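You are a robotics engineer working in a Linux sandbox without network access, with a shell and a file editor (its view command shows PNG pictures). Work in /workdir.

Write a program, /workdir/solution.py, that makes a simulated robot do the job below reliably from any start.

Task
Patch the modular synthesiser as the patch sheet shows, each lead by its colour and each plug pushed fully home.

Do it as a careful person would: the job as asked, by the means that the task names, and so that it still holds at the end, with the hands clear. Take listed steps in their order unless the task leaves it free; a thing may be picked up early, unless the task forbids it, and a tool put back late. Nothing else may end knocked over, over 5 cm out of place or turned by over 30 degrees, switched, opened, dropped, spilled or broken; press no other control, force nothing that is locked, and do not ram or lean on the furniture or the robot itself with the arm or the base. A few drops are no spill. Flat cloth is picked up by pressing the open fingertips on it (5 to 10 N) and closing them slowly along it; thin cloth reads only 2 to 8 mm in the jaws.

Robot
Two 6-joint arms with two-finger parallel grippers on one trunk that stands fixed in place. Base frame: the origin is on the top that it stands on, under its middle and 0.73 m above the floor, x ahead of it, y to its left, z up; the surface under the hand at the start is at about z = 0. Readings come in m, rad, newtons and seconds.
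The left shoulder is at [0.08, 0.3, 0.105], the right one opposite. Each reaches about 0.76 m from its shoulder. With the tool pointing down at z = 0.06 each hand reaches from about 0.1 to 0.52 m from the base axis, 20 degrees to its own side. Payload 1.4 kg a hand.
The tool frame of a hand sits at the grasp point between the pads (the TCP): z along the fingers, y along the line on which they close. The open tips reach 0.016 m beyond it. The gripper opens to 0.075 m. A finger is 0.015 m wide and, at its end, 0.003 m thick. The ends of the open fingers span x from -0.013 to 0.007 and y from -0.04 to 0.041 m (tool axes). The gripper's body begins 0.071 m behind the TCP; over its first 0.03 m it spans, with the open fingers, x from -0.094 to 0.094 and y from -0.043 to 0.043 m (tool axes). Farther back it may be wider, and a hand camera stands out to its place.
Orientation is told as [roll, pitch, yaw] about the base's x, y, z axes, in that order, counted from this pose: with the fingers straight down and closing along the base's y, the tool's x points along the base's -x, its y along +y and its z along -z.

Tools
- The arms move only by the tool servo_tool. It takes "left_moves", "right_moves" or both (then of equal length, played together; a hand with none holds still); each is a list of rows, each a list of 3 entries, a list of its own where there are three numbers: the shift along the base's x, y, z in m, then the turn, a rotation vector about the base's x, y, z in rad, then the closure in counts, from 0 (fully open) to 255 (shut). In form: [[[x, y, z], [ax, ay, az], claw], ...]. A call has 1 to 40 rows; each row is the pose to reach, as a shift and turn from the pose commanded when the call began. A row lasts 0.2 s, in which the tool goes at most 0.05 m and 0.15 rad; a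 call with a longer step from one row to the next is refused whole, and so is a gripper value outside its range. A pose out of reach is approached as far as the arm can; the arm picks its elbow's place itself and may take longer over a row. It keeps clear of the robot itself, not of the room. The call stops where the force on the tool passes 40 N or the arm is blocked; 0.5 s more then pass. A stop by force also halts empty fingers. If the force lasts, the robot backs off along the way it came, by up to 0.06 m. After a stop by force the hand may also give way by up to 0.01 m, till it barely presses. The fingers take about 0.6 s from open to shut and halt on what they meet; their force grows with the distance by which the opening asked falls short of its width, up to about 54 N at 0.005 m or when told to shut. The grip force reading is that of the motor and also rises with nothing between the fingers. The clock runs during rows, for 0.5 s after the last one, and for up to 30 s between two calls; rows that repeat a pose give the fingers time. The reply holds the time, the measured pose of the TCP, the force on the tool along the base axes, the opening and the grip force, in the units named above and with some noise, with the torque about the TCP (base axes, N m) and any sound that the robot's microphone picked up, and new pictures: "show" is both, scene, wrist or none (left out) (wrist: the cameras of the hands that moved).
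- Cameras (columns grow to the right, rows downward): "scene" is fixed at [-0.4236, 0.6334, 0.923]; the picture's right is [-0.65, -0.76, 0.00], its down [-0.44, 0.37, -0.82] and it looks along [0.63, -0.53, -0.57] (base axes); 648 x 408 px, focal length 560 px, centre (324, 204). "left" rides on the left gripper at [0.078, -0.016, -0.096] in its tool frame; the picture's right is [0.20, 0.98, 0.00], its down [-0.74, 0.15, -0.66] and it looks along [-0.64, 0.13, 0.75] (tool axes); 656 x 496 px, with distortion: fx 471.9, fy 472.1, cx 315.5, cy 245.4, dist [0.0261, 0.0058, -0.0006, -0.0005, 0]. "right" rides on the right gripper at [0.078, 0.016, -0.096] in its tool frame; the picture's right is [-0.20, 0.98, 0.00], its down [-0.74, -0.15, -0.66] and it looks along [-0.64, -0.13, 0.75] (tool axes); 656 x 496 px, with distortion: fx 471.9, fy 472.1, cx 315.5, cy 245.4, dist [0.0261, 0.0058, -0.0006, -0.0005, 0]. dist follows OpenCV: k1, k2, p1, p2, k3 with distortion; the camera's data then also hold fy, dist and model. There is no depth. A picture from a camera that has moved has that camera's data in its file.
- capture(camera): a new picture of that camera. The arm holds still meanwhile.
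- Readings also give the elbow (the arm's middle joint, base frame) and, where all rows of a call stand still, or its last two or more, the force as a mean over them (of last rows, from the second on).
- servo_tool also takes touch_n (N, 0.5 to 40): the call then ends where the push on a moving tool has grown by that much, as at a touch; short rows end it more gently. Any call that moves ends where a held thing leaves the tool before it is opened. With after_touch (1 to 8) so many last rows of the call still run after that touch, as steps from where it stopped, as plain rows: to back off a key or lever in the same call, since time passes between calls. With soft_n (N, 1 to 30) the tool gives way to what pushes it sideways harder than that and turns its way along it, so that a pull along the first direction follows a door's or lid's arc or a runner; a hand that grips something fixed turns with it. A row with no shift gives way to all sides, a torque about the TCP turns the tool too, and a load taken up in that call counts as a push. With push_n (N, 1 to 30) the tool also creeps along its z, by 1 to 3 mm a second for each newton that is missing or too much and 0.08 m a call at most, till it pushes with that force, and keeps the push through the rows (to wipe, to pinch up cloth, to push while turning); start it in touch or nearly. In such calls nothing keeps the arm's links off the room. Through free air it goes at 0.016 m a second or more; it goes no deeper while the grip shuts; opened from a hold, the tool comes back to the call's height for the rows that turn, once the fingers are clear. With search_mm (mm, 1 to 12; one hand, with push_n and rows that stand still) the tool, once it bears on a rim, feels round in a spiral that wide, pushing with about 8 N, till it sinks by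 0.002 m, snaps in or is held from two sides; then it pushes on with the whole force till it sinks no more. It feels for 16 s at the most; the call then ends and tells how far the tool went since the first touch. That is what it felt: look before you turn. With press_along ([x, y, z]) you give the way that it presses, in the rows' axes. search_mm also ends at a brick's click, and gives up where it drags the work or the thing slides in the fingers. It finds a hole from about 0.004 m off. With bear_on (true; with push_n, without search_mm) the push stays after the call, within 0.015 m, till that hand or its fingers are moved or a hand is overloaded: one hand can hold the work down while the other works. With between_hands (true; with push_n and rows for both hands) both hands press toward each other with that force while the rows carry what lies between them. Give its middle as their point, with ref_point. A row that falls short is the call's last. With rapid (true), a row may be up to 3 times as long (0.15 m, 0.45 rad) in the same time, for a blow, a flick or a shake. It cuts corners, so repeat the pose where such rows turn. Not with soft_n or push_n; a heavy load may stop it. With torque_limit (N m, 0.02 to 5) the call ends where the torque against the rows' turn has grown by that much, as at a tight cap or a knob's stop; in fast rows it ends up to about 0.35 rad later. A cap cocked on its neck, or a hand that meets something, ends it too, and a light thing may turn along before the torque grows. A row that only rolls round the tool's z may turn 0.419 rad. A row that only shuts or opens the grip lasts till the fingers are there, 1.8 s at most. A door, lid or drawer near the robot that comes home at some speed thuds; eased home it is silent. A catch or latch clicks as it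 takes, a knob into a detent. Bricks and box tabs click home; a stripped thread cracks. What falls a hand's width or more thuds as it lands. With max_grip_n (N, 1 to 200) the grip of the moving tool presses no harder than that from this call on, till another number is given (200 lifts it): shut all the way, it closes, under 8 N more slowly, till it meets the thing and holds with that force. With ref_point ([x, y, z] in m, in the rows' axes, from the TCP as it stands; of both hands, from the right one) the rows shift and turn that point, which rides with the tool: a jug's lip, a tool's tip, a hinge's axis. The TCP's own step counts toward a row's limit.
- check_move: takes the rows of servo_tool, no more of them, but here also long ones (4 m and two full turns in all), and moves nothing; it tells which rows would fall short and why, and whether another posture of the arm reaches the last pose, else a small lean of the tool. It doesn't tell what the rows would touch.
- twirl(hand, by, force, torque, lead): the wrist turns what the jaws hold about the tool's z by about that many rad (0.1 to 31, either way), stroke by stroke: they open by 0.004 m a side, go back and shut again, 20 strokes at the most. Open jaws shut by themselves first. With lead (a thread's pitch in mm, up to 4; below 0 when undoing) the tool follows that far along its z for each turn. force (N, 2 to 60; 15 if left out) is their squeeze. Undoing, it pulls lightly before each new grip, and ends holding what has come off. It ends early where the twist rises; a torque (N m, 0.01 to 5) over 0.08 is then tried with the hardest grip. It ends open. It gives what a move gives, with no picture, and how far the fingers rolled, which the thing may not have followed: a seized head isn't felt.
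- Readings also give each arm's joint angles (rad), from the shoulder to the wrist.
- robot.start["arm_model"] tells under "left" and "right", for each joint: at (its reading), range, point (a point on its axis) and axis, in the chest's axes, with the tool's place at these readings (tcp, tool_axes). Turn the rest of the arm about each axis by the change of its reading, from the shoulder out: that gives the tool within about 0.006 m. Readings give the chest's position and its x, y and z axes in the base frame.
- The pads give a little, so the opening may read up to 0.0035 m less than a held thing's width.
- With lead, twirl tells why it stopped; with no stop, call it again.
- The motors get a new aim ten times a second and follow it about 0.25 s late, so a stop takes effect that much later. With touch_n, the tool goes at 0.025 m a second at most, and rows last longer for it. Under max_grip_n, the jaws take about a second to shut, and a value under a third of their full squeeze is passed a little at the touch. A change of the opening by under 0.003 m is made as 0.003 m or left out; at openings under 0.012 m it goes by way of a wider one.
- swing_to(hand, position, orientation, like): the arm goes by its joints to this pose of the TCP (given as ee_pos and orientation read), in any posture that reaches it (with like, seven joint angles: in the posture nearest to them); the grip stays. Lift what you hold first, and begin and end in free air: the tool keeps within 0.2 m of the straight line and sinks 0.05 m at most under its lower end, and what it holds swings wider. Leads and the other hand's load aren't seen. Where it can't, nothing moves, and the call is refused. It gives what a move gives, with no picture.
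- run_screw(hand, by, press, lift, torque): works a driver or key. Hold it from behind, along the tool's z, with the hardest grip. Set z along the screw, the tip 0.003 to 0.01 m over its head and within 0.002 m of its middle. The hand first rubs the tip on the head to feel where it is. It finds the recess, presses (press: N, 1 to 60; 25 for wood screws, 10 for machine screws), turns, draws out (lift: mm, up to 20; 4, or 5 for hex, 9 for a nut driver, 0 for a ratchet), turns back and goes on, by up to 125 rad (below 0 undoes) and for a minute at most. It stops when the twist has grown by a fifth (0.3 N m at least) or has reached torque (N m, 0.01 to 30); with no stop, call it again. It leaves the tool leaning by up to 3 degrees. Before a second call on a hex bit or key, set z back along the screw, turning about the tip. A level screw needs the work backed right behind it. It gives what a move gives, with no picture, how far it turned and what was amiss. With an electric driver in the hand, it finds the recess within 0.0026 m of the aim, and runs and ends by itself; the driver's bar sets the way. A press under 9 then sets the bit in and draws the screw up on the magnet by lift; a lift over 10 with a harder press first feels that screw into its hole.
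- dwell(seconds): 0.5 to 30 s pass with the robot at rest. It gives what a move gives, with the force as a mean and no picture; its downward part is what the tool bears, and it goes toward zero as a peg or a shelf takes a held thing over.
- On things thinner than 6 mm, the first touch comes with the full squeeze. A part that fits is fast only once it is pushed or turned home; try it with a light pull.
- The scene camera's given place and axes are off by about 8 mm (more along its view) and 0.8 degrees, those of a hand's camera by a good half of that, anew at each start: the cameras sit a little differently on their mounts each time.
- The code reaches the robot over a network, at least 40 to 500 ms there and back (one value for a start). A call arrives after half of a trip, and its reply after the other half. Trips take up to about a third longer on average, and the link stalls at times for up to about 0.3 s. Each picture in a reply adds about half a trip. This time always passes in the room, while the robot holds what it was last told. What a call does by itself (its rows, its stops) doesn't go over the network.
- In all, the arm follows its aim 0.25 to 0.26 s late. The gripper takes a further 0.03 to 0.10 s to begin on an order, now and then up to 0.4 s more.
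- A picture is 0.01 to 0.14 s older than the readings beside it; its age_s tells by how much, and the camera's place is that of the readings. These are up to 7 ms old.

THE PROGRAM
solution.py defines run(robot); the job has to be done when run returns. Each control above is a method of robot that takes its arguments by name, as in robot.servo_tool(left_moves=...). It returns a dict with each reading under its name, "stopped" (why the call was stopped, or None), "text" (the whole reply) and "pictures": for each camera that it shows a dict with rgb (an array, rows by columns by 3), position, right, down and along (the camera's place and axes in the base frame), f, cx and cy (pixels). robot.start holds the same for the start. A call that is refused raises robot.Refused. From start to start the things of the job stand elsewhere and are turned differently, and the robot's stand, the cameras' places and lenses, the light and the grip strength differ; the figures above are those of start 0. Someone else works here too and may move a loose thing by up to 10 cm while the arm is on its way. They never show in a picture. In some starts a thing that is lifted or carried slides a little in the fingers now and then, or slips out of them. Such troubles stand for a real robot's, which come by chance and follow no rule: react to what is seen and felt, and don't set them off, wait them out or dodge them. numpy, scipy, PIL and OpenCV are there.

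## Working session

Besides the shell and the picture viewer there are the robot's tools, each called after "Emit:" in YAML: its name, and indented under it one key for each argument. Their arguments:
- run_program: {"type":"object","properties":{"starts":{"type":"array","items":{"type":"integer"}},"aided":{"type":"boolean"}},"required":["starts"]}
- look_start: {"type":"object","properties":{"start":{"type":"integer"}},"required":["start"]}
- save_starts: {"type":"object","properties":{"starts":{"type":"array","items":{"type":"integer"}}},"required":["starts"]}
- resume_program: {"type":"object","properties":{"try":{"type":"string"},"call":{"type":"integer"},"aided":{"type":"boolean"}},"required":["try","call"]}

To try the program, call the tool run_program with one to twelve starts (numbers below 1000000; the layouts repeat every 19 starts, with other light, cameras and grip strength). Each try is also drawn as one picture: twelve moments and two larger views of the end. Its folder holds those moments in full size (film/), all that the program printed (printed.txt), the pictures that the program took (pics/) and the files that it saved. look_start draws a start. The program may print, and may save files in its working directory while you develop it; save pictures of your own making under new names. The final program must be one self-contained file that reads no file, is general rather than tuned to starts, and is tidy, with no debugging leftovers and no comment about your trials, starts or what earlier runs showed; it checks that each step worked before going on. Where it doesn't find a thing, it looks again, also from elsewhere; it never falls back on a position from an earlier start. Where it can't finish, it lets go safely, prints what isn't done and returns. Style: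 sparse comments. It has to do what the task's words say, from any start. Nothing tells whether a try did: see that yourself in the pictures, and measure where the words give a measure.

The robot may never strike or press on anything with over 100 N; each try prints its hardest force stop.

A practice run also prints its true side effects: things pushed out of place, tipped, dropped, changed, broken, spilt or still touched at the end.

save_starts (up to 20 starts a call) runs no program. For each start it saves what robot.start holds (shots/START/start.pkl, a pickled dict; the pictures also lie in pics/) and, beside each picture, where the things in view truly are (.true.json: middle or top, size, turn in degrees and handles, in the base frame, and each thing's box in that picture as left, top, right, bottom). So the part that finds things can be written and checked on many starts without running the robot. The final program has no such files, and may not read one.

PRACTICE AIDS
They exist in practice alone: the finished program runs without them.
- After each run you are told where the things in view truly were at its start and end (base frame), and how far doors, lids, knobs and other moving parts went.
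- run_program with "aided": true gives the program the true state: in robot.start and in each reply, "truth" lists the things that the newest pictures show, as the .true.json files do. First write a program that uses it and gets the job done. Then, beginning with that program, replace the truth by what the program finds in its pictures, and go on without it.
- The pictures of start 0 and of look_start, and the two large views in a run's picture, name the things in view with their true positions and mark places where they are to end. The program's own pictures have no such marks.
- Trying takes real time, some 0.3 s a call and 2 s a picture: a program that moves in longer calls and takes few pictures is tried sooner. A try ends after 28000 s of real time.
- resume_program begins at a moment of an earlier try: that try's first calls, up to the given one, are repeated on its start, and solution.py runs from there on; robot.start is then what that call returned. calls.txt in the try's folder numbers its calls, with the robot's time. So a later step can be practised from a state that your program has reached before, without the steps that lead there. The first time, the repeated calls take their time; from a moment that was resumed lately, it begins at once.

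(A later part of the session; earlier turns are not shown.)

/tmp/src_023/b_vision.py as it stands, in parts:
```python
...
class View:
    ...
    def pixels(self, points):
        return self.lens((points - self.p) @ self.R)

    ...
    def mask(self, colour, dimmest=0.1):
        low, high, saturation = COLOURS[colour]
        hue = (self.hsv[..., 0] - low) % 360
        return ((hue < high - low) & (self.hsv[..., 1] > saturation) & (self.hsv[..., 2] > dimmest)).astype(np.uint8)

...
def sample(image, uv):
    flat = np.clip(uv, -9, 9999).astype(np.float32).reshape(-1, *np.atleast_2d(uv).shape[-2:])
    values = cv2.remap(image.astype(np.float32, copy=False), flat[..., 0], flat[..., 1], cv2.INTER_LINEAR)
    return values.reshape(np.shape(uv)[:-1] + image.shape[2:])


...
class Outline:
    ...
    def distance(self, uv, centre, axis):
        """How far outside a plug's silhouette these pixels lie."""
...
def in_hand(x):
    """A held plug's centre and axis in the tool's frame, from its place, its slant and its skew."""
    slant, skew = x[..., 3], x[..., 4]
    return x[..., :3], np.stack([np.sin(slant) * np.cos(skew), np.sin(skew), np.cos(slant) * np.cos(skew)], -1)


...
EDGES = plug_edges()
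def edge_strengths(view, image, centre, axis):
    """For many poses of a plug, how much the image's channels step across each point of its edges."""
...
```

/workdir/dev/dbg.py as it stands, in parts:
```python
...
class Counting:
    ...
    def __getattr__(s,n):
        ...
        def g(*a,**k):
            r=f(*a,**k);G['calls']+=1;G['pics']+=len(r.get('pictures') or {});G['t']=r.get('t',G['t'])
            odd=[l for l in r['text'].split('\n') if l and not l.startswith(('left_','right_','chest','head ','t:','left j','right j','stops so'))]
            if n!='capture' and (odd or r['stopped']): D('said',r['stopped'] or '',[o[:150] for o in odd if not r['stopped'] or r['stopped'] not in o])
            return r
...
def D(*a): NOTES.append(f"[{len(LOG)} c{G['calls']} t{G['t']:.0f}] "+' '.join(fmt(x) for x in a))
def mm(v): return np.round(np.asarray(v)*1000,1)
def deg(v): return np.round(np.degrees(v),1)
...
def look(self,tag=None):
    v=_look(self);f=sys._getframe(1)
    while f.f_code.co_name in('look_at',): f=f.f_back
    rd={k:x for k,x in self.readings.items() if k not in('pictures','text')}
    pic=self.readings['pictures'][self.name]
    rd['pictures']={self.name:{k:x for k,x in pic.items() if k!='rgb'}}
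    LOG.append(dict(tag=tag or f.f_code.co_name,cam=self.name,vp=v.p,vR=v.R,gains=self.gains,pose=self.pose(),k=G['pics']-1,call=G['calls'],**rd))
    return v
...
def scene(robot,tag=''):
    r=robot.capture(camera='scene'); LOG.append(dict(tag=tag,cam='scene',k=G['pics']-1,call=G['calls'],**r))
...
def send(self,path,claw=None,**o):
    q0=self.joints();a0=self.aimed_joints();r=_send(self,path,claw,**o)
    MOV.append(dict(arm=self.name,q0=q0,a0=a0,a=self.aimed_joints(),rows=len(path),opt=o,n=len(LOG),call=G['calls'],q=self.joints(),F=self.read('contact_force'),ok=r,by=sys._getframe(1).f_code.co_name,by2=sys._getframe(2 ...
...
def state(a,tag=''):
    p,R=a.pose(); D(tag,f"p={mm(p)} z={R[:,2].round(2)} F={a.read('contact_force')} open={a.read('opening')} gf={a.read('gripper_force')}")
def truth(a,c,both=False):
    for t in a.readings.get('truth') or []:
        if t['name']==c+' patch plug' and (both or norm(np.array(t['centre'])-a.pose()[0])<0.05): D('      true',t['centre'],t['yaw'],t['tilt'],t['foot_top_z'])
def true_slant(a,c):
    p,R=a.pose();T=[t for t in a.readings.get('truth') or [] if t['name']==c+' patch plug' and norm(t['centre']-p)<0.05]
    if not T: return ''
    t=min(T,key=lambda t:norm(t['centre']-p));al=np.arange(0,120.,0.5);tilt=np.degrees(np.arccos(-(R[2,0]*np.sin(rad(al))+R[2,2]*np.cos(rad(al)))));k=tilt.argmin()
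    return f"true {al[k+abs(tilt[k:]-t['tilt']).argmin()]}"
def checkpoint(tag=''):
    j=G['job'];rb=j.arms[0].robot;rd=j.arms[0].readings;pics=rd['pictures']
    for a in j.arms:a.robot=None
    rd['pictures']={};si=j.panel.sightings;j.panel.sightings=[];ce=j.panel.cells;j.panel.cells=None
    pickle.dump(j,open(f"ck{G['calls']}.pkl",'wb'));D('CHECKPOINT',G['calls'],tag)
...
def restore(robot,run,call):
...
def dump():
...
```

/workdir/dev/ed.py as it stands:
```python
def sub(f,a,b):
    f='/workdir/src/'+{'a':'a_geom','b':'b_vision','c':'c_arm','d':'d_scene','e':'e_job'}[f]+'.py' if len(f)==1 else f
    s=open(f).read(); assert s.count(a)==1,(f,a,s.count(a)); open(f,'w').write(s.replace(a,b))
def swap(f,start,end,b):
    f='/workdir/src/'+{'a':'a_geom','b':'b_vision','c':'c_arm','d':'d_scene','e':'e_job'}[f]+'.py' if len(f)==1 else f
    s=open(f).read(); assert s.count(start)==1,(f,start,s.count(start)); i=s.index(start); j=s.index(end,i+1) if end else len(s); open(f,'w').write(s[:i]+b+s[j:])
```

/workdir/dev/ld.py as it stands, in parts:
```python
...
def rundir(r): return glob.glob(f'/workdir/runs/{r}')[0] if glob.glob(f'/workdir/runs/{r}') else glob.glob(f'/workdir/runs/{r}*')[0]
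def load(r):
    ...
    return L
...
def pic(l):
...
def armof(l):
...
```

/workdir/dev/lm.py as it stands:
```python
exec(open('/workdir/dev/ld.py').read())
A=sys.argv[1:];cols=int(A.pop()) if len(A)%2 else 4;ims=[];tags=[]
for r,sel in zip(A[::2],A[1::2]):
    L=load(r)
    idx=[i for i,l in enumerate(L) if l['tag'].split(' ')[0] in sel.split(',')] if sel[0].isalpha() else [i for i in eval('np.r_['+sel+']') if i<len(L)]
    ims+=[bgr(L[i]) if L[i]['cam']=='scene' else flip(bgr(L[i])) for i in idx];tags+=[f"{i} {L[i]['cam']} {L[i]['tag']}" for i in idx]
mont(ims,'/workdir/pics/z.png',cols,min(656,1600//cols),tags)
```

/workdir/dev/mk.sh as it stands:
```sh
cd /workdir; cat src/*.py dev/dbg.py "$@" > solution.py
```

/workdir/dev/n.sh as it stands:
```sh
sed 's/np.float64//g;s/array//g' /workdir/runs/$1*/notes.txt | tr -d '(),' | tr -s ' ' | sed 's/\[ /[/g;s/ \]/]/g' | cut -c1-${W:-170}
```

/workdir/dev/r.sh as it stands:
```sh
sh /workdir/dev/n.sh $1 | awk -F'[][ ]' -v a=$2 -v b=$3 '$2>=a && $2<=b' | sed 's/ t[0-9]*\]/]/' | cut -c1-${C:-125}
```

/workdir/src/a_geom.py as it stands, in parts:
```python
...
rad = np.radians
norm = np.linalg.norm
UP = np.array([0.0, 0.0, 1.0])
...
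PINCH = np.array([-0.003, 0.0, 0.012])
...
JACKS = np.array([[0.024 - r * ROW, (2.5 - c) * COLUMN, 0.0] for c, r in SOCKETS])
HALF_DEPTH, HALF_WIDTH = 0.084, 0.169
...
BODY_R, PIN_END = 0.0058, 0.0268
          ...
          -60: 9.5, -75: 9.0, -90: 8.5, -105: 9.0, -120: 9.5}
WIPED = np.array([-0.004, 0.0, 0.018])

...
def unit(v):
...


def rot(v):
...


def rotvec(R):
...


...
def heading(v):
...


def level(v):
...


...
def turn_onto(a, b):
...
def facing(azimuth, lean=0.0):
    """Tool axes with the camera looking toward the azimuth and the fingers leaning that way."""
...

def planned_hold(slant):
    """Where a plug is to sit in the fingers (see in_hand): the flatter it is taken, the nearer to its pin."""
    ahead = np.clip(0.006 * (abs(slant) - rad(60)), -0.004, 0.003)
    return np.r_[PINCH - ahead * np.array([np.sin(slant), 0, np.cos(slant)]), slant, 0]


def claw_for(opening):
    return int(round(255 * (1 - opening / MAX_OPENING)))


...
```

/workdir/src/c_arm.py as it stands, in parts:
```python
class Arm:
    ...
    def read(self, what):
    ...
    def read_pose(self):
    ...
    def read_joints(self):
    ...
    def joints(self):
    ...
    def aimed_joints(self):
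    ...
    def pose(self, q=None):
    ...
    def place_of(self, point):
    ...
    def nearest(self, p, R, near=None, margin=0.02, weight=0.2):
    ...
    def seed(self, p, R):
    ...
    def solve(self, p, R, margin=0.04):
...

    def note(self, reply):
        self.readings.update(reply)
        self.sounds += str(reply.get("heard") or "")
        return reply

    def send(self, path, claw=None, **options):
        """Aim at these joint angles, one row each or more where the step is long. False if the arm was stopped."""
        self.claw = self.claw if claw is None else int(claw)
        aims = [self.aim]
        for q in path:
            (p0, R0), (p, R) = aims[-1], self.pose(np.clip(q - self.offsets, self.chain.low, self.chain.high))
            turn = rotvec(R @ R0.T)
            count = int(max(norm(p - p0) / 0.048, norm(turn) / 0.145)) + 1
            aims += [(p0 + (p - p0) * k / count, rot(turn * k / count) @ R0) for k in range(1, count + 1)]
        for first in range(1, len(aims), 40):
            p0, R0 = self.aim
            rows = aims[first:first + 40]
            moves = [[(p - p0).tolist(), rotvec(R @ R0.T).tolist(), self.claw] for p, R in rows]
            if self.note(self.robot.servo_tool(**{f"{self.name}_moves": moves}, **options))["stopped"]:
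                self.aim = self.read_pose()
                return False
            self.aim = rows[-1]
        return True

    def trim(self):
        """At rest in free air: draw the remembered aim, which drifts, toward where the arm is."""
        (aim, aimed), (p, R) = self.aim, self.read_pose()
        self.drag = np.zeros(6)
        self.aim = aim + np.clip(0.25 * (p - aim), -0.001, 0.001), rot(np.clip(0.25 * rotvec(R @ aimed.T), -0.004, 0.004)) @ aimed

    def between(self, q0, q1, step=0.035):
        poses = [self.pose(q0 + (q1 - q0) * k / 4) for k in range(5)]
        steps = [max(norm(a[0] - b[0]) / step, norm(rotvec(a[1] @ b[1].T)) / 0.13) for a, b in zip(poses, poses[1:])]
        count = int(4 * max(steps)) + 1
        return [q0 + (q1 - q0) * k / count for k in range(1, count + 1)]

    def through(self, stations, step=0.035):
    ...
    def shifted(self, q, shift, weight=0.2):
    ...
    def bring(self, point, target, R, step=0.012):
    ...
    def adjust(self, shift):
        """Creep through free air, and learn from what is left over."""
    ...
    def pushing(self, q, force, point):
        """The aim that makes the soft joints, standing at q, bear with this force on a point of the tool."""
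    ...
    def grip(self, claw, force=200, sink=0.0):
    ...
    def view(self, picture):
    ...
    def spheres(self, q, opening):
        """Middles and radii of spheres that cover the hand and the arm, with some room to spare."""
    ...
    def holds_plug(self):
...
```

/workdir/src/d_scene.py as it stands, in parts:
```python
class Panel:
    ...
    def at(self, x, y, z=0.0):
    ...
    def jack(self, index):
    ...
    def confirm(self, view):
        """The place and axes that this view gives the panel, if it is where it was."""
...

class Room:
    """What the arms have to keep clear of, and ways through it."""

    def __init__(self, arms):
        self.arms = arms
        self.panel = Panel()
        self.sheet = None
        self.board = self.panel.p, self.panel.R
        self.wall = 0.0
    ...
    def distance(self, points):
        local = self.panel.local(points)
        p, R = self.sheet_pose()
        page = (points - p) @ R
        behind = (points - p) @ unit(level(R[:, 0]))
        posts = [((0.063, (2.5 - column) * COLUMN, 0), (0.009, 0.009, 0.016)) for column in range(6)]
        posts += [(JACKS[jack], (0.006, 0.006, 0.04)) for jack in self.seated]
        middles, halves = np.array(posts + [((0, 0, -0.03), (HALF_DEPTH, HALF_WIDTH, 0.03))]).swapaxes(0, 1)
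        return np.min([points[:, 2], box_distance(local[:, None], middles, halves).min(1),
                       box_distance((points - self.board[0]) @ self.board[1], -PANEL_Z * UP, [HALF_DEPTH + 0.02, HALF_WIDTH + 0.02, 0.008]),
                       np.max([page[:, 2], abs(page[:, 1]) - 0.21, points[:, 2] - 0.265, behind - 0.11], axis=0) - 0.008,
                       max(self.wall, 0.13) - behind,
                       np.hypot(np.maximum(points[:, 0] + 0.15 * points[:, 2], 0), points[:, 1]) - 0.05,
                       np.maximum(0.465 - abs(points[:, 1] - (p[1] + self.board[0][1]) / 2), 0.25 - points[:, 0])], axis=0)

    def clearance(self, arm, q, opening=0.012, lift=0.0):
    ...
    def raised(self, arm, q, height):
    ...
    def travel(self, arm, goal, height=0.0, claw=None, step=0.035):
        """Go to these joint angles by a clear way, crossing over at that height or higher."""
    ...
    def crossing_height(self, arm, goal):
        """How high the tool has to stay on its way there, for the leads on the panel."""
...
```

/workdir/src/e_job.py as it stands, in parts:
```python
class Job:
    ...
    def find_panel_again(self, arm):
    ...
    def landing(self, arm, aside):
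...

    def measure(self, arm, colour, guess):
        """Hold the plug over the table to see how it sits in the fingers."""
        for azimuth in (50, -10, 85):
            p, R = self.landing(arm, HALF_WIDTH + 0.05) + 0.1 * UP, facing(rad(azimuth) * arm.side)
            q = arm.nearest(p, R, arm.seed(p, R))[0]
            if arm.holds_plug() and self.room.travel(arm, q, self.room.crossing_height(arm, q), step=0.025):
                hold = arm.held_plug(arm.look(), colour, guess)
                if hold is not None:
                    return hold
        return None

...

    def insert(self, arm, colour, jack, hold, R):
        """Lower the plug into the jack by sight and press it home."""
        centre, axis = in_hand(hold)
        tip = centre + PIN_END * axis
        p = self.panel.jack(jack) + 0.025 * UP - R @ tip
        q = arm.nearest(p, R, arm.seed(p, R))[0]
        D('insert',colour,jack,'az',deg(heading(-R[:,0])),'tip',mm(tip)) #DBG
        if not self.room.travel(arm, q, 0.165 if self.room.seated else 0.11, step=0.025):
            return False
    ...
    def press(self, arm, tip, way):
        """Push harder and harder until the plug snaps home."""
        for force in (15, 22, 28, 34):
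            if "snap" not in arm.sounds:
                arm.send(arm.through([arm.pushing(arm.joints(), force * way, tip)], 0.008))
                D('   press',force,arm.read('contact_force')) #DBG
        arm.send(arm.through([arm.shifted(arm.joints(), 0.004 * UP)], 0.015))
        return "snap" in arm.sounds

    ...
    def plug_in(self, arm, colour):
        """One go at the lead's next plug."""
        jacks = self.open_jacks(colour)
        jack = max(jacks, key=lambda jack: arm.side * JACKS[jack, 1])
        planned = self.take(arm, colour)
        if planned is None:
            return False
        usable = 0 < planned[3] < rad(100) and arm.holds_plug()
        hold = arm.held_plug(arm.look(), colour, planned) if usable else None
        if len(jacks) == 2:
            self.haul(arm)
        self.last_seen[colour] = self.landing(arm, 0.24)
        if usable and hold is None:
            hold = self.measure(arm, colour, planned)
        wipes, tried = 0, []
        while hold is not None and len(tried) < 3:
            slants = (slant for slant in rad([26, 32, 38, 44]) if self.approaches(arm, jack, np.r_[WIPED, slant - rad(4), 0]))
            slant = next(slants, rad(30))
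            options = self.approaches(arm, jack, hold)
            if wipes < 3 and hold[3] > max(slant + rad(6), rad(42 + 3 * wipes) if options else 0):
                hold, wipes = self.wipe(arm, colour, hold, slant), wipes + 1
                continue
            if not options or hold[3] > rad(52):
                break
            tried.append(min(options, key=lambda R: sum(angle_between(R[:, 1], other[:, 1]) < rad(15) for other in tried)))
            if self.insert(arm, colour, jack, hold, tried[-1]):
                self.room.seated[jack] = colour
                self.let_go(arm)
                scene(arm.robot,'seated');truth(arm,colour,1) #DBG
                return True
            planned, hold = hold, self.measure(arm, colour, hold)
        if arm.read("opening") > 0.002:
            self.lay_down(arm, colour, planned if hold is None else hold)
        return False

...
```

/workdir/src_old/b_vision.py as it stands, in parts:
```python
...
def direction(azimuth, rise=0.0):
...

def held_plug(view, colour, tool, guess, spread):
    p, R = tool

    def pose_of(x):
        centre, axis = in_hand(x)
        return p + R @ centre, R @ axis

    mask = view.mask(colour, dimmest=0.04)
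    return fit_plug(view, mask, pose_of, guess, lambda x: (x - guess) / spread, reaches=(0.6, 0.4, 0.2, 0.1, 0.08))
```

```bash
cd /workdir; cp -r src /tmp/src_024; cat > dev/t42.py <<'E'
# collect in-hand pictures with their true slant
exec(open('/workdir/dev/ld.py').read())
S=[]
for r in sorted(sum([glob.glob(f'/workdir/runs/{p}*') for p in sys.argv[1:]],[])):
    r=r.split('/')[-1];L=load(r);col=None;prev=None;kind=''
    for l in open(rundir(r)+'/notes.txt'):
        if 'CHECKPOINT' in l: col=l.split()[-1];prev=None
        if '] hover' in l: plan=float(l.split('cost')[1].split()[1]);kind='pick'
        if '] wipe' in l: kind='wipe'
        if '] insert' in l: kind='ins'
        if '] hold' in l and 'true' in l:
            i=int(l[1:].split()[0])-1;v=[float(x) for x in re.findall(r'-?\d+\.?\d*',l.split('hold')[1])]
            h=np.r_[np.array(v[:3])/1000,rad(v[3:5])];S.append(dict(run=r,i=i,col=col,kind=kind,plan=plan,prev=prev,hold=h,true=v[-1],score=v[5]));prev=h
pickle.dump(S,open('/tmp/holds.pkl','wb'));print(len(S))
E
python3 dev/t42.py 023 024; cat dev/t28.py | head -30
```

```text
205
exec(open('/workdir/dev/ld.py').read())
def show_hold(l,arm,v,x,c):
    im=cv2.resize((255*(bgr(l)/255)**0.6).astype(np.uint8)[60:330,255:385],None,fx=1.5,fy=1.5);p,R=arm.pose()
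    if x is not None:
        ce,ax=in_hand(x);ce=p+R@ce;ax=R@ax;e=plug_edges();ac=unit(np.cross(ax,v.p-ce));sg=np.where(((v.p-ce)@ax>e[:,0])&(e[:,0]>0),-1,1)
        uv=(v.pixels(ce+e[:,:1]*ax+e[:,1:2]*ac+(e[:,2]*sg)[:,None]*np.cross(ac,ax))-[255,60]+0.5)*1.5-0.5
        for u in uv: cv2.circle(im,tuple(u.round().astype(int)),1,(255,255,0),-1)
    return flip(im)
def true_slant(l,c):
    p,R=l['pose'];T=[t for t in l.get('truth') or [] if t['name']==c+' patch plug' and norm(t['centre']-p)<0.05]
    if not T: return np.nan
    t=min(T,key=lambda t:norm(t['centre']-p));al=np.arange(0,120.,0.5);tilt=np.degrees(np.arccos(-(R[2,0]*np.sin(rad(al))+R[2,2]*np.cos(rad(al)))));k=tilt.argmin()
    return al[k+abs(tilt[k:]-t['tilt']).argmin()]
if __name__=='__main__':
  ims=[]
  for run,items in (('020_start9',[(16,'green',90),(18,'green',90),(20,'green',60),(24,'orange',60),(26,'orange',60),(28,'orange',50),(32,'red',72),(36,'red',50)]),('020_start14',[(18,'green',90),(20,'green',90),(22,'green',45),(26,'orange',64),(30,'orange',40),(38,'red',55)]),('020_start3',[(16,'green',90),(20,'green',50),(26,'red',75),(30,'red',50)]),('019_start9',[(22,'green',56),(27,'green',50),(42,'green',64),(45,'green',30),(46,'green',30),(47,'green',30)])):
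    L=load(run)
    for i,c,a in items:
        l=L[i];arm=armof(l);v=arm.view(pic(l))
        t=time.time();x=arm.held_plug(v,c,np.r_[-0.002,0,0.014+0.006*(i>40 and run[:3]=='019'),rad(a),0]);print(run,i,c,x is not None and f'{mm(x[:3])} {deg(x[3:])}',true_slant(l,c),*arm.dbg,round(time.time()-t,2))
        ims.append(show_hold(l,arm,v,x,c))
  cv2.imwrite('pics/z.png',np.vstack([np.hstack(ims[k:k+8]) for k in(0,8,16)]))
```

```bash
cd /workdir; cat > dev/t43.py <<'E'
exec(open('/workdir/dev/ld.py').read())
S=pickle.load(open('/tmp/holds.pkl','rb'));LL={}
def fit(arm,view,colour,guess,sa=0.08):
    p, R = arm.pose()
    front = (EDGES[:, 0] > 0) & (EDGES[:, 2] > 0)
    image = np.dstack([np.sqrt(view.smooth), cv2.blur(view.mask(colour, 0.04).astype(np.float32), (3, 3))])
    spread = np.diag([0.0035, 0.0005, 0.006, sa, 0.018])
    spread[:3, :3] = spread[:3, :3] @ rot([0, -guess[3], 0])
    random = np.random.default_rng(0)
    trials = 1.3 * random.normal(size=(2500, 5))
    for width in 0.5 * 0.72 ** np.arange(11):
        centre, axis = in_hand(guess + trials @ spread)
        steps = edge_strengths(view, image, p + centre @ R.T, axis @ R.T)
        strengths = 1 - 1.5 / (1.5 + norm(steps[..., :3], axis=2))
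        raw = strengths @ EDGES[:, 5] + 0.5 * steps[:, front, 3].sum(1)
        scores=raw - 0.1 * (trials ** 2).sum(1)
        order = np.argsort(-scores)
        best = trials[order[:25]]
        trials = np.vstack([best, np.repeat(best, 24, axis=0) + width * random.normal(size=(600, 5)) * random.random((600, 5))
                            + 0.7 * (random.choice(best, 600) - random.choice(best, 600)) * (width < 0.3)])
    return guess + best[0] @ spread, raw[order[0]]
for s in S:
    L=LL.setdefault(s['run'],None) or load(s['run']);LL[s['run']]=L;l=L[s['i']];a=armof(l);v=a.view(pic(l))
    s['fits']=[fit(a,v,s['col'],np.r_[-0.005,0,0.015,rad(al),0]) for al in(28,42,56,70,84,100)]
pickle.dump(S,open('/tmp/holds2.pkl','wb'))
E
time python3 dev/t43.py; cat > dev/t44.py <<'E'
import pickle,numpy as np
S=pickle.load(open('/tmp/holds2.pkl','rb'))
T=np.array([s['true'] for s in S]);B=np.array([np.degrees(max(s['fits'],key=lambda f:f[1])[0][3]) for s in S]);O=np.degrees([s['hold'][3] for s in S]);SC=np.array([max(f[1] for f in s['fits']) for s in S])
for lo,hi in((0,34),(34,42),(42,50),(50,57),(57,63),(63,70),(70,78),(78,95),(95,130)):
    k=(T>=lo)&(T<hi);print(lo,hi,k.sum(),'new',np.percentile((B-T)[k],[0,10,50,90,100]).round(0),'old',np.percentile((O-T)[k],[0,10,50,90,100]).round(0),'score',np.percentile(SC[k],[0,10,50]).round(0))
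E
python3 dev/t44.py
```

```text
0 34 22 new [-0.  2.  3.  4.  6.] old [-1.  2.  2.  4.  4.] score [32. 33. 34.]
34 42 33 new [1. 2. 3. 5. 6.] old [1. 2. 3. 5. 6.] score [28. 31. 34.]
42 50 10 new [-6. -4.  3.  4.  4.] old [-7. -4.  2.  3.  4.] score [31. 32. 34.]
50 57 22 new [-5. -1.  2. 10. 12.] old [-5. -3.  1.  5. 17.] score [29. 31. 34.]
57 63 58 new [-6. -4. -0.  7. 11.] old [-10.  -8.  -2.   3.   9.] score [24. 31. 35.]
63 70 31 new [-18. -11.  -7.  -1.   1.] old [-18. -11.  -8.  -2.   2.] score [29. 30. 34.]
70 78 12 new [-9. -8. -0.  2.  3.] old [-18.  -7.   1.   3.   4.] score [30. 30. 32.]
78 95 11 new [-7. -7. -2.  0.  1.] old [-44. -43. -32.   2.   2.] score [27. 27. 31.]
95 130 6 new [-4. -4. -3.  1.  2.] old [-74. -66. -59. -51. -43.] score [26. 27. 27.]
real	2m49.911s
user	2m40.291s
sys	0m12.538s
```

```bash
cd /workdir; cat > /tmp/e1.py <<'E'
exec(open('/workdir/dev/ed.py').read())
swap('a','def planned_hold','def claw_for','''def planned_hold(slant):
    """Where a plug is to sit in the fingers (see in_hand)."""
    return np.r_[PINCH + 0.004 * np.array([np.sin(slant), 0, np.cos(slant)]), slant, 0]


''')
swap('c','''            if self.note(self.robot.servo_tool''','    def trim','''            reply = self.note(self.robot.servo_tool(**{f"{self.name}_moves": moves}, **options))
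            self.aim = rows[-1]
            force = self.read("contact_force")
            felt = self.pushing(self.read_joints(), -force, PINCH)
            if reply["stopped"] or "out of reach" in reply["text"] or abs(self.aimed_joints() - self.offsets - felt)[:3].max() > rad(4):
                D('RESYNC',deg(self.aimed_joints() - self.offsets - felt),force) #DBG
                self.aim = self.read_pose() if reply["stopped"] or norm(force) < 8 else self.pose(felt)
                return False
        return True

''')
swap('c','    def trim','    def between','''    def trim(self):
        """At rest in free air: draw the remembered aim, which drifts, toward where the arm is."""
        (aim, aimed), (p, R) = self.aim, self.read_pose()
        shift, turn = p - aim, rotvec(R @ aimed.T)
        share = 0.8 if norm(shift) > 0.009 and norm(self.read("contact_force")) < 5 else 0.2
        self.aim, self.drag = (aim + share * shift, rot(share * turn) @ aimed), np.zeros(6)

''')
swap('c','    def held_plug',None,'''    def held_plug(self, colour):
        """Look how a plug of that colour sits in the fingers (see in_hand). None if there is none."""
        view, (p, R) = self.look(), self.pose()
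        image = np.dstack([np.sqrt(view.smooth), cv2.blur(view.mask(colour, 0.04).astype(np.float32), (3, 3))])
        score, hold = max((fit_hold(view, image, p, R, slant) for slant in rad(np.arange(26, 100, 14))), key=lambda fit: fit[0])
        centre, axis = in_hand(hold)
        coloured = sample(image[..., 3], view.pixels(p + (centre + np.outer([0, 0.004, 0.008, 0.02, 0.023], axis)) @ R.T))
        if hold[3] < rad(50):
            # Foreshortened, the plug looks flatter than it is.
            hold[3] -= rad(3)
            hold[:3] += PIN_END * (axis - in_hand(hold)[1])
        D('hold',mm(hold[:3]),deg(hold[3:]),round(score,1),coloured.round(1),self.read('opening'),true_slant(self,colour)) #DBG
        return hold if score > 26 and coloured[:3].max() > 0.5 and coloured[3:].min() < 0.5 and self.holds_plug() else None
''')
open('/workdir/src/b_vision.py','a').write('''

def fit_hold(view, image, p, R, slant):
    """The score and the hold (see in_hand) of the plug of about that slant whose edges fit the image best."""
    front = (EDGES[:, 0] > 0) & (EDGES[:, 2] > 0)
    guess = np.r_[-0.004, 0, 0.016, slant, 0]
    spread = np.diag([0.0035, 0.0005, 0.006, 0.08, 0.018])
    spread[:3, :3] = spread[:3, :3] @ rot([0, -slant, 0])
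    random = np.random.default_rng(0)
    trials = 1.3 * random.normal(size=(2500, 5))
    for width in 0.5 * 0.72 ** np.arange(11):
        centre, axis = in_hand(guess + trials @ spread)
        steps = edge_strengths(view, image, p + centre @ R.T, axis @ R.T)
        scores = (1 - 1.5 / (1.5 + norm(steps[..., :3], axis=2))) @ EDGES[:, 5] + 0.5 * steps[:, front, 3].sum(1)
        order = np.argsort(0.1 * (trials ** 2).sum(1) - scores)
        best = trials[order[:25]]
        trials = np.vstack([best, np.repeat(best, 24, axis=0) + width * random.normal(size=(600, 5)) * random.random((600, 5))
                            + 0.7 * (random.choice(best, 600) - random.choice(best, 600)) * (width < 0.3)])
    return scores[order[0]], guess + best[0] @ spread
''')
swap('e','    def measure','    def insert','''    def measure(self, arm, colour):
        """Hold the plug over the table to see how it sits in the fingers."""
        for azimuth in (50, -10, 85):
            p, R = self.landing(arm, HALF_WIDTH + 0.05) + 0.1 * UP, facing(rad(azimuth) * arm.side)
            q = arm.nearest(p, R, arm.seed(p, R))[0]
            if arm.holds_plug() and self.room.travel(arm, q, self.room.crossing_height(arm, q), step=0.025):
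                hold = arm.held_plug(colour)
                if hold is not None:
                    return hold
        return None

    def wipe(self, arm, colour, hold, slant, effort):
        """Swing the lightly held plug toward the fingers' line by stroking its pin against the synthesiser's cheek."""
        centre, axis = in_hand(hold)
        reach = (centre - PINCH) @ axis + PIN_END

        def poses(p, R, x, oblique, first):
            azimuth = heading(R[:, 0]) + arm.side * (np.pi / 2 - oblique)
            tilt, last = max(hold[3] - first, rad(35)), slant - rad(20) - 0.4 * (oblique - rad(5))
            low = reach * np.cos(tilt) - 0.035
            stations = ((0.048, 0.04, first), (0.043, low, first), (reach * np.sin(tilt) - 0.006, low, first),
                        (0.003, 0.0, first), (0.011, -0.002, last))
            spot = p + R @ [x, arm.side * HALF_WIDTH, 0]
            return [(spot + out * direction(azimuth) + z * UP - facing(azimuth, lean) @ PINCH, facing(azimuth, lean)) for out, z, lean in stations]

        def joints_for(stations):
            path = [arm.nearest(*pose, arm.seed(*pose))[0] for pose in stations]
            return path[:-1] + [arm.pushing(path[-1], (5 + effort) * unit(level(stations[0][1][:, 0])), PINCH)]

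        def possible(way):
            stations = poses(self.panel.p, self.panel.R, *way)[1::3]
            qs = [arm.solve(*pose, 0.06) for pose in stations]
            return all(q is not None for q in qs) and self.room.clearance(arm, qs[0]) > 0 and arm.within_limits(joints_for(stations)[-1])

        ways = [(x, rad(oblique), np.clip(hold[3] - rad(45), 0, rad(most)))
                for oblique in (5, 12, 20, 28, 36, 45) for most in (20, 13, 5) for x in (0.0, 0.045, -0.045)]
        way = next(filter(possible, ways), None)
        p, R = self.panel.at(-0.05, arm.side * (HALF_WIDTH - 0.03), 0.11), self.panel.R @ facing(rad(12) * arm.side)
        p[0] = max(p[0], 0.17)
        found = way and self.room.travel(arm, arm.nearest(p, R, arm.seed(p, R))[0], 0.12, step=0.025) and self.panel.confirm(arm.look())
        D('wipe',way and (way[0],deg(way[1:])),deg(slant),'found',found and mm(found[0]-self.panel.p)) #DBG
        if not found:
            self.find_panel_again(arm)
            return hold
        path = joints_for(poses(*found, *way))
        if arm.send(arm.through([self.room.raised(arm, path[0], 0.15), *path[:2]], 0.025)):
            arm.grip(255, max(2 - effort, 1))
            arm.send(arm.through(path[2:], 0.005))
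        D('   wiped',mm((arm.place_of(PINCH)-found[0])@found[1]-[0,HALF_WIDTH*arm.side,0]),deg(np.arcsin(-arm.pose()[1][2,0])),arm.read('contact_force'),arm.read('gripper_force'),arm.read('opening')) #DBG
        arm.send(arm.through([arm.shifted(arm.joints(), 0.045 * arm.side * self.panel.R[:, 1] + 0.012 * UP)], 0.012), max_grip_n=200)
        hold = arm.held_plug(colour)
        return self.measure(arm, colour) if hold is None else hold

    def approaches(self, arm, jack, hold):
        """Tool axes that set the held plug upright into the jack, best first."""
        centre, axis = in_hand(hold)
        found = []
        for azimuth in rad(np.arange(-120, 121, 10)):
            R = facing(azimuth, hold[3])
            R = turn_onto(R @ axis, -UP) @ R
            p = self.panel.jack(jack) + 0.013 * UP - R @ centre
            q = arm.solve(p, R, 0.1)
            if q is None or arm.nearest(p + 0.03 * UP, R, q, 0.08)[1] > 1e-3:
                continue
            pressing = arm.pushing(q, -25 * UP, centre)
            middles, radii = arm.spheres(pressing, 0.012)
            trunk = (trunk_distance(middles) - radii)[:-2].min()
            room = self.room.clearance(arm, q, 0.022)
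            sight = self.room.distance(np.linspace(p + R @ arm.eye, self.panel.jack(jack), 20)[:-5]).min()
            if room > -0.004 and trunk > -0.012 and arm.within_limits(pressing):
                found.append(((azimuth - rad(30) * arm.side) ** 2 + 400 * max(0.008 - room, -trunk, 0) + 100 * max(0.008 - sight, 0), R))
        return [R for _, R in sorted(found, key=lambda option: option[0])]

''')
sub('c','    def note(self','''    def within_limits(self, q):
        return (q - self.offsets > self.chain.low).all() and (q - self.offsets < self.chain.high).all()

    def note(self''')
sub('d','''class Room:''','''def trunk_distance(points):
    return np.hypot(np.maximum(points[:, 0] + 0.15 * points[:, 2], 0), points[:, 1]) - 0.05


class Room:''')
sub('d','''- behind,
                       np.hypot(np.maximum(points[:, 0] + 0.15 * points[:, 2], 0), points[:, 1]) - 0.05,''','- behind, trunk_distance(points),')
sub('d','posts += [(JACKS[jack], (0.006, 0.006, 0.04)) for jack in self.seated]','posts += [(JACKS[jack], half) for jack in self.seated for half in ((0.006, 0.006, 0.04), (0.002, 0.002, 0.06))]')
sub('e','(15, 22, 28, 34)','(15, 21, 26, 28)')
sub('e','arm.held_plug(arm.look(), colour, planned) if','arm.held_plug(colour) if')
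sub('e','self.measure(arm, colour, planned)','self.measure(arm, colour)')
sub('e','self.measure(arm, colour, hold)','self.measure(arm, colour)')
sub('e','np.r_[WIPED, slant - rad(4), 0]','np.r_[WIPED, slant - rad(3), 0]')
sub('e','hold[3] > max(slant + rad(6), rad(42 + 3 * wipes) if options else 0)','hold[3] > max(slant + rad(4), rad(40 + 2 * wipes) if options else 0)')
sub('e','self.wipe(arm, colour, hold, slant), wipes','self.wipe(arm, colour, hold, slant, wipes), wipes')
sub('a','WIPED = np.array([-0.004, 0.0, 0.018])','WIPED = np.array([-0.003, 0.0, 0.019])')
sub('/workdir/dev/dbg.py',"            if n!='capture' and","""            ss=[l for l in r['text'].split('\\n') if l.startswith('stops so')]
            if ss!=G.setdefault('ss',ss): G['ss']=ss;odd+=ss
            if n!='capture' and""")
E
python3 /tmp/e1.py; cat > dev/x30.py <<'E'
def where(robot):
    # find the checkpoint that matches this resumed state
    t=robot.start['t'];best=None
    for f in glob.glob('/workdir/runs/*/ck*.pkl'):
        d,c=f.split('/')[-2],int(f.split('ck')[-1][:-4])
        if d<'024': continue
        class U(pickle.Unpickler):
            def find_class(s,m,n): return globals()[n] if n in('Job','Arm','Chain','Panel','Room') else super().find_class(m,n)
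        try: rd=U(open(f,'rb')).load().arms[0].readings
        except Exception: continue
        e=abs(rd['t']-t)*1e-3+sum(norm(np.array(rd[k])-robot.start[k]) for k in('left_ee_pos','right_ee_pos'))
        if best is None or e<best[0]: best=e,d,c
    print('resumed',best);return restore(robot,best[1],best[2]),[l.split()[-1] for l in open(f'/workdir/runs/{best[1]}/notes.txt') if f'CHECKPOINT {best[2]} ' in l][0]
E
cat > dev/x31.py <<'E'
def main(robot):
    j,c=where(robot);checkpoint(c);D('OK' if j.plug_in(j.hands[c],c) else 'FAIL')
E
sh dev/mk.sh dev/x30.py dev/x31.py; ls -la runs/024_start3/ck45.pkl
```

```text
-rw-r--r-- 1 agent agent 1312339 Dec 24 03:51 runs/024_start3/ck45.pkl
```

Emit:
resume_program:
  try: "024_start3"
  call: 45
  aided: true

```text
start 3: the program ran to its end; ended at 119 s after 36 calls; force stops 0; side effects: none; picture: runs/025_start3/film.png
truly, at the start (base frame, m): red patch lead middle [0.449, 0.485, 0.003]; red patch plug middle [0.461, 0.383, 0.006], turned -162.0 degrees; red patch plug middle [0.501, 0.396, 0.006], turned -162.0 degrees; yellow patch lead middle [0.548, -0.285, 0.003]; blue patch lead middle [0.517, -0.33, 0.005]; blue patch plug middle [0.468, -0.238, 0.006], turned -161.0 degrees; blue patch plug middle [0.513, -0.229, 0.006], turned -167.0 degrees; green patch lead middle [0.38, 0.448, 0.003]; green patch plug middle [0.37, 0.346, 0.006], turned -173.0 degrees; green patch plug middle [0.412, 0.351, 0.006], turned -173.0 degrees; orange patch lead middle [0.377, -0.319, 0.003]; orange patch plug middle [0.37, -0.217, 0.006], turned 172.0 degrees; orange patch plug middle [0.412, -0.223, 0.006], turned 172.0 degrees; purple patch lead middle [0.561, 0.444, 0.003]; purple patch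 plug middle [0.538, 0.345, 0.006], turned 179.0 degrees; purple patch plug middle [0.58, 0.344, 0.006], turned 179.0 degrees
truly, at the end (base frame, m): red patch lead middle [0.449, 0.485, 0.003]; red patch plug middle [0.461, 0.383, 0.006], turned -162.0 degrees; red patch plug middle [0.501, 0.396, 0.006], turned -162.0 degrees; yellow patch lead middle [0.548, -0.285, 0.003]; yellow patch plug middle [0.554, -0.182, 0.006], turned 166.0 degrees; yellow patch plug middle [0.593, -0.193, 0.006], turned 166.0 degrees; blue patch lead middle [0.517, -0.33, 0.005]; blue patch plug middle [0.468, -0.238, 0.006], turned -161.0 degrees; blue patch plug middle [0.513, -0.229, 0.006], turned -167.0 degrees; green patch lead middle [0.38, 0.448, 0.003]; green patch plug middle [0.37, 0.346, 0.006], turned -173.0 degrees; green patch plug middle [0.412, 0.351, 0.006], turned -173.0 degrees; orange patch lead middle [0.353, -0.115, 0.118]; orange patch plug middle [0.314, -0.151, 0.02], turned -61.0 degrees; orange patch plug middle [0.289, -0.065, 0.063], turned -131.0 degrees; purple patch lead middle [0.561, 0.444, 0.003]
resumed (np.float64(0.0005552692767854829), '024_start3', 45)
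```

```bash
cd /workdir; python3 dev/s.py 025; grep -h "wipe" runs/025*/notes.txt
```

```text
== 025_start3 resumed (np.float64(0.0005552692767854829), '024_start3', 45)
45 orange p1 f H68/1 l g10.4 (1,16,61° t68) W (-3,19,27° t26) I13az-30.... @1.0 v-4 P15 snap OK
[5 c59 t90] wipe (0.045, array([20. , 15.6])) 26 found [-3.1 -0.5 -2.8]
[5 c62 t98]    wiped [ 41.7 -11.   -4.2] 0.2 [ 3.   0.2 -0.8] 5.2 0.0116
```

```bash
cd /workdir; cat > dev/x32.py <<'E'
def main(robot):
    j,c=where(robot);arm=j.hands[c];jack=13;del j.room.seated[jack]
    hold=np.r_[-0.003,0,0.015,rad(30),0];R=j.approaches(arm,jack,hold)[0];ce=j.panel.jack(jack)+0.011*UP
    back=unit(level(R[:,0]))*0.0+UP*0.05
    p=ce-R@hold[:3]+back;j.room.travel(arm,arm.nearest(p,R,arm.seed(p,R))[0],0.18,claw_for(0.03))
    o,ax=j.panel.confirm(arm.look());ce=o+ax@(JACKS[jack]+0.011*UP)
    arm.bring(hold[:3],ce+0.005*UP,R);arm.adjust(ce-arm.place_of(hold[:3]));arm.look();arm.grip(255);state(arm,'gripped');truth(arm,c)
    for F in (4,8,12,16,20):
        arm.send(arm.through([arm.pushing(arm.joints(),F*UP,hold[:3])],0.006));arm.look();state(arm,f'pull {F}');truth(arm,c)
        D([ (t['centre'],t['tilt']) for t in arm.readings['truth'] if 'synth' in t['name']])
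        if arm.place_of(hold[:3])[2]>ce[2]+0.012: break
    scene(robot)
E
sh dev/mk.sh dev/x30.py dev/x32.py
```

```text
(no output)
```

Emit:
resume_program:
  try: "024_start3"
  call: 166
  aided: true

```text
start 3: the program ran to its end; ended at 263 s after 2 calls; force stops 0; side effects: none; picture: runs/026_start3/film.png
truly, at the start (base frame, m): red patch lead middle [0.449, 0.485, 0.003]; red patch plug middle [0.461, 0.383, 0.006], turned -162.0 degrees; red patch plug middle [0.501, 0.396, 0.006], turned -162.0 degrees; yellow patch lead middle [0.548, -0.285, 0.003]; blue patch lead middle [0.517, -0.33, 0.005]; blue patch plug middle [0.468, -0.238, 0.006], turned -161.0 degrees; blue patch plug middle [0.513, -0.229, 0.006], turned -167.0 degrees; green patch lead middle [0.38, 0.448, 0.003]; green patch plug middle [0.37, 0.346, 0.006], turned -173.0 degrees; green patch plug middle [0.412, 0.351, 0.006], turned -173.0 degrees; orange patch lead middle [0.377, -0.319, 0.003]; orange patch plug middle [0.37, -0.217, 0.006], turned 172.0 degrees; orange patch plug middle [0.412, -0.223, 0.006], turned 172.0 degrees; purple patch lead middle [0.561, 0.444, 0.003]; purple patch plug middle [0.538, 0.345, 0.006], turned 179.0 degrees; purple patch plug middle [0.58, 0.344, 0.006], turned 179.0 degrees
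truly, at the end (base frame, m): red patch lead middle [0.449, 0.485, 0.003]; red patch plug middle [0.461, 0.383, 0.006], turned -162.0 degrees; red patch plug middle [0.501, 0.396, 0.006], turned -162.0 degrees; yellow patch lead middle [0.548, -0.285, 0.003]; yellow patch plug middle [0.554, -0.182, 0.006], turned 166.0 degrees; yellow patch plug middle [0.593, -0.193, 0.006], turned 166.0 degrees; blue patch lead middle [0.517, -0.33, 0.005]; blue patch plug middle [0.468, -0.238, 0.006], turned -161.0 degrees; blue patch plug middle [0.513, -0.229, 0.006], turned -167.0 degrees; green patch lead middle [0.38, 0.448, 0.003]; green patch plug middle [0.37, 0.346, 0.006], turned -173.0 degrees; green patch plug middle [0.412, 0.351, 0.006], turned -173.0 degrees; orange patch lead middle [0.298, -0.169, 0.016]; orange patch plug middle [0.281, -0.069, 0.058], turned -141.0 degrees; purple patch lead middle [0.561, 0.444, 0.003]; purple patch plug middle [0.538, 0.345, 0.006], turned 179.0 degrees
resumed (np.float64(0.0014471574853967405), '024_start3', 166)
Traceback (most recent call last):
  File "solution.py", line 1504, in run
    try: main(Counting(robot))
         ~~~~^^^^^^^^^^^^^^^^^
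  File "solution.py", line 1526, in main
    o,ax=j.panel.confirm(arm.look());ce=o+ax@(JACKS[jack]+0.011*UP)
    ^^^^
TypeError: cannot unpack non-iterable NoneType object
```

```bash
cd /workdir; cut -c1-150 runs/026*/notes.txt; python3 dev/lm.py 026 0:8 4
```

```text
[1 c168 t263] Traceback (most recent call last):
  File "solution.py", line 1504, in run
    try: main(Counting(robot))
         ~~~~^^^^^^^^^^^^^^^^^
  File "solution.py", line 1526, in main
    o,ax=j.panel.confirm(arm.look());ce=o+ax@(JACKS[jack]+0.011*UP)
    ^^^^
TypeError: cannot unpack non-iterable NoneType object
```

View /workdir/pics/z.png

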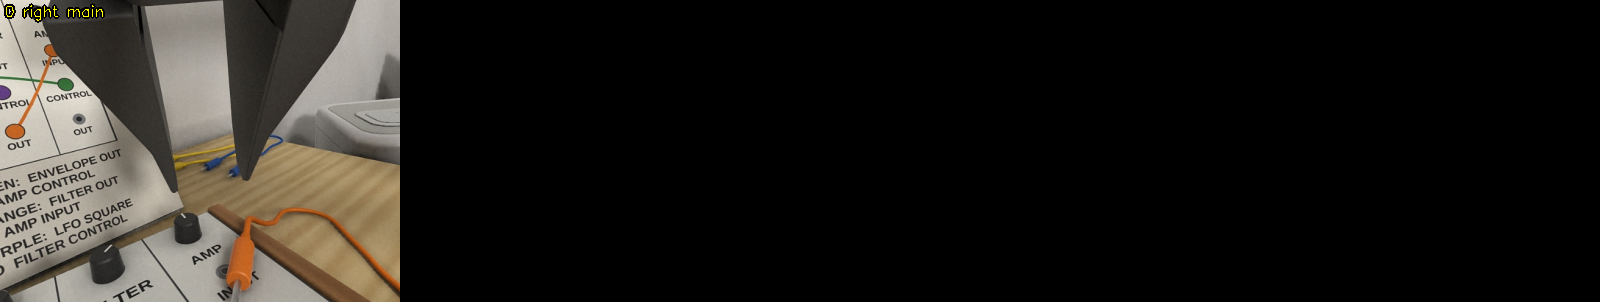

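```bash
cd /workdir; C=110 sh dev/r.sh 024_start3 55 58; python3 - <<'E'
exec(open('/workdir/dev/ld.py').read())
F=sorted(glob.glob('runs/026_start3/film/*'));print(F[:14])
E
```

```text
[55 c160] off [-0.6 0.5 -4.] DOWN tilt 0.2 shift [-1.5 -0.5 -0.6] [0. 0.6 5.9] [-0.1 -0.2 0.7 -0.6 0.1 -0.1]
[55 c161] press 15 [2. 0.8 13.3]
[55 c162] said ['heard: snap']
[55 c162] press 22 [0.2 -2.6 17.]
[56 c166] true [0.213 -0.152 0.009] -78 72 [-0.007 0.025]
[56 c166] true [0.289 -0.065 0.063] -132 1 [0.038 0.088]
[56 c166] OK real 366 cpu 28.82
[56 c166] CHECKPOINT 166 orange
[57 c168] find orange [230. -171.6 0.] True [[213.3 -156.9 10.3] 172.5 0.0] [[421.6 -0. 5.8]]
[58 c170] hover orange cost 0.4 60 [0.5 0. -0.87] [-48.1 -227.5 -45.3] [-5.7 -0.1 -3.6] 175.2 0.0
[58 c170] true [0.212 -0.152 0.007] -85 84 [-0.004 0.018]
[58 c170] true [0.289 -0.065 0.063] -131 0 [0.038 0.088]
['runs/026_start3/film/00_62s.png', 'runs/026_start3/film/01_72s.png', 'runs/026_start3/film/02_85s.png', 'runs/026_start3/film/03_104s.png', 'runs/026_start3/film/04_117s.png', 'runs/026_start3/film/05_130s.png', 'runs/026_start3/film/06_148s.png', 'runs/026_start3/film/07_168s.png', 'runs/026_start3/film/08_188s.png', 'runs/026_start3/film/09_224s.png', 'runs/026_start3/film/10_249s.png', 'runs/026_start3/film/11_263s.png']
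```

View /workdir/runs/026_start3/film.png

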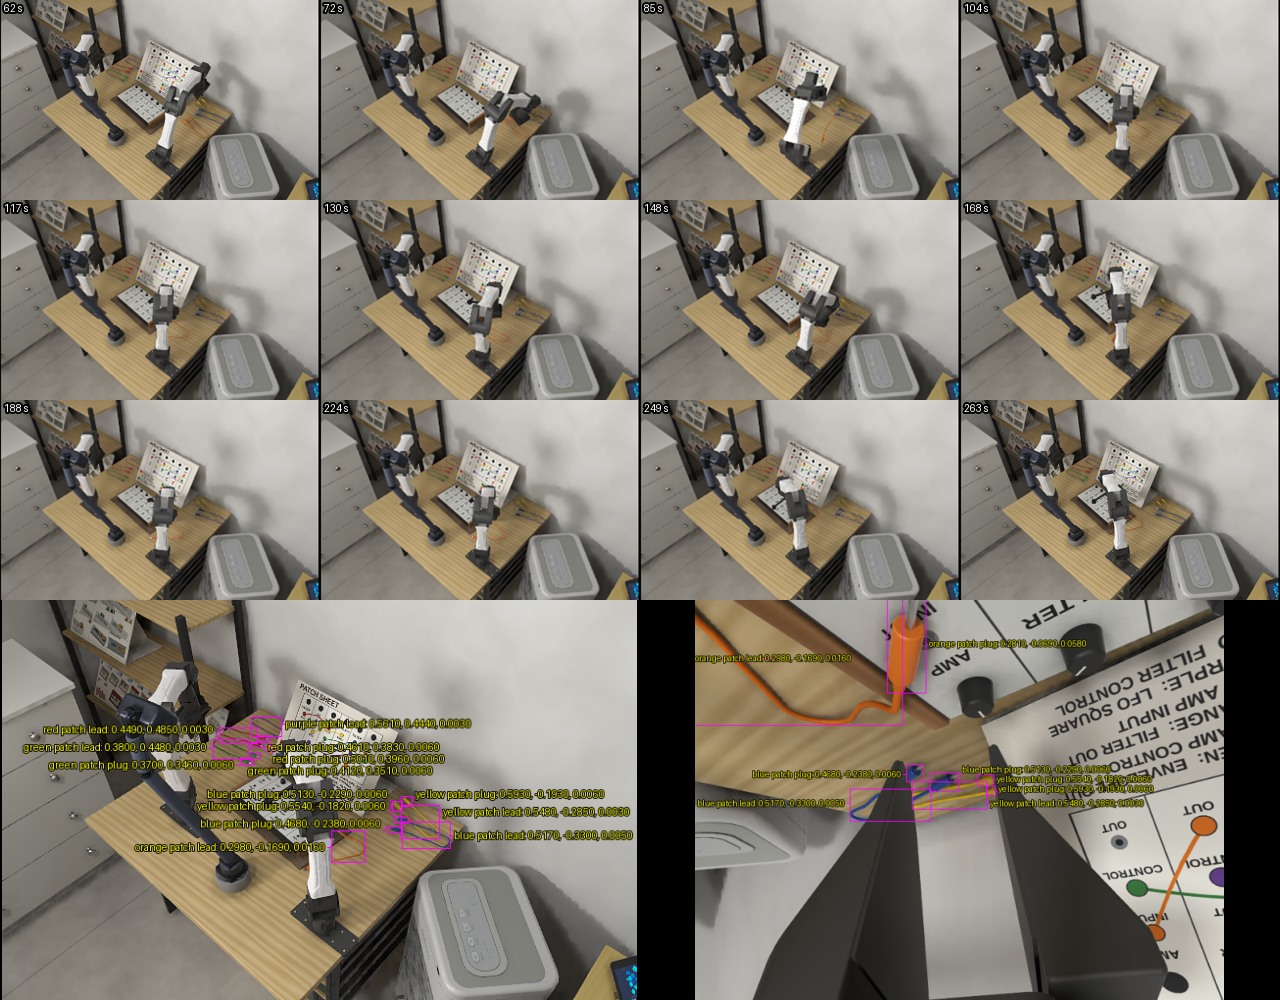

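```bash
cd /workdir; cat > dev/x32.py <<'E'
def main(robot):
    j,c=where(robot);arm=j.hands[c];jack=13;j.plug_in(arm,c);del j.room.seated[jack];D('UNPLUG')
    hold=np.r_[-0.003,0,0.015,rad(30),0];R=j.approaches(arm,jack,hold)[0];ce=j.panel.jack(jack)+0.011*UP
    p=ce-R@hold[:3]+0.025*UP;j.room.travel(arm,arm.nearest(p,R,arm.seed(p,R))[0],0.0,claw_for(0.03))
    o,ax=j.panel.confirm(arm.look());ce=o+ax@(JACKS[jack]+0.011*UP)
    arm.bring(hold[:3],ce+0.005*UP,R);arm.adjust(ce-arm.place_of(hold[:3]));arm.look();arm.grip(255);state(arm,'gripped');truth(arm,c)
    for F in (4,8,12,16,20):
        arm.send(arm.through([arm.pushing(arm.joints(),F*UP,hold[:3])],0.006));arm.look();state(arm,f'pull {F}');truth(arm,c)
        D([ (t['centre'],t['tilt']) for t in arm.readings['truth'] if 'synth' in t['name']])
        if arm.place_of(hold[:3])[2]>ce[2]+0.012: break
    scene(robot)
E
sh dev/mk.sh dev/x30.py dev/x32.py
```

```text
(no output)
```

Emit:
resume_program:
  try: "024_start3"
  call: 45
  aided: true

```text
start 3: the program ran to its end; ended at 129 s after 53 calls; force stops 0; side effects: synth orange lead b is still touched; synth orange lead is still touched; picture: runs/027_start3/film.png
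truly, at the start (base frame, m): red patch lead middle [0.449, 0.485, 0.003]; red patch plug middle [0.461, 0.383, 0.006], turned -162.0 degrees; red patch plug middle [0.501, 0.396, 0.006], turned -162.0 degrees; yellow patch lead middle [0.548, -0.285, 0.003]; blue patch lead middle [0.517, -0.33, 0.005]; blue patch plug middle [0.468, -0.238, 0.006], turned -161.0 degrees; blue patch plug middle [0.513, -0.229, 0.006], turned -167.0 degrees; green patch lead middle [0.38, 0.448, 0.003]; green patch plug middle [0.37, 0.346, 0.006], turned -173.0 degrees; green patch plug middle [0.412, 0.351, 0.006], turned -173.0 degrees; orange patch lead middle [0.377, -0.319, 0.003]; orange patch plug middle [0.37, -0.217, 0.006], turned 172.0 degrees; orange patch plug middle [0.412, -0.223, 0.006], turned 172.0 degrees; purple patch lead middle [0.561, 0.444, 0.003]; purple patch plug middle [0.538, 0.345, 0.006], turned 179.0 degrees; purple patch plug middle [0.58, 0.344, 0.006], turned 179.0 degrees
truly, at the end (base frame, m): red patch lead middle [0.449, 0.485, 0.003]; red patch plug middle [0.461, 0.383, 0.006], turned -162.0 degrees; red patch plug middle [0.501, 0.396, 0.006], turned -162.0 degrees; yellow patch lead middle [0.548, -0.285, 0.003]; yellow patch plug middle [0.554, -0.182, 0.006], turned 166.0 degrees; yellow patch plug middle [0.593, -0.193, 0.006], turned 166.0 degrees; blue patch lead middle [0.517, -0.33, 0.005]; blue patch plug middle [0.468, -0.238, 0.006], turned -161.0 degrees; blue patch plug middle [0.513, -0.229, 0.006], turned -167.0 degrees; green patch lead middle [0.38, 0.448, 0.003]; green patch plug middle [0.37, 0.346, 0.006], turned -173.0 degrees; green patch plug middle [0.412, 0.351, 0.006], turned -173.0 degrees; orange patch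 lead middle [0.353, -0.131, 0.132]; orange patch plug middle [0.305, -0.151, 0.02], turned -61.0 degrees; orange patch plug middle [0.307, -0.062, 0.1], turned -130.0 degrees; purple patch lead middle [0.561, 0.444, 0.003]
resumed (np.float64(0.0), '025_start3', 45)
```

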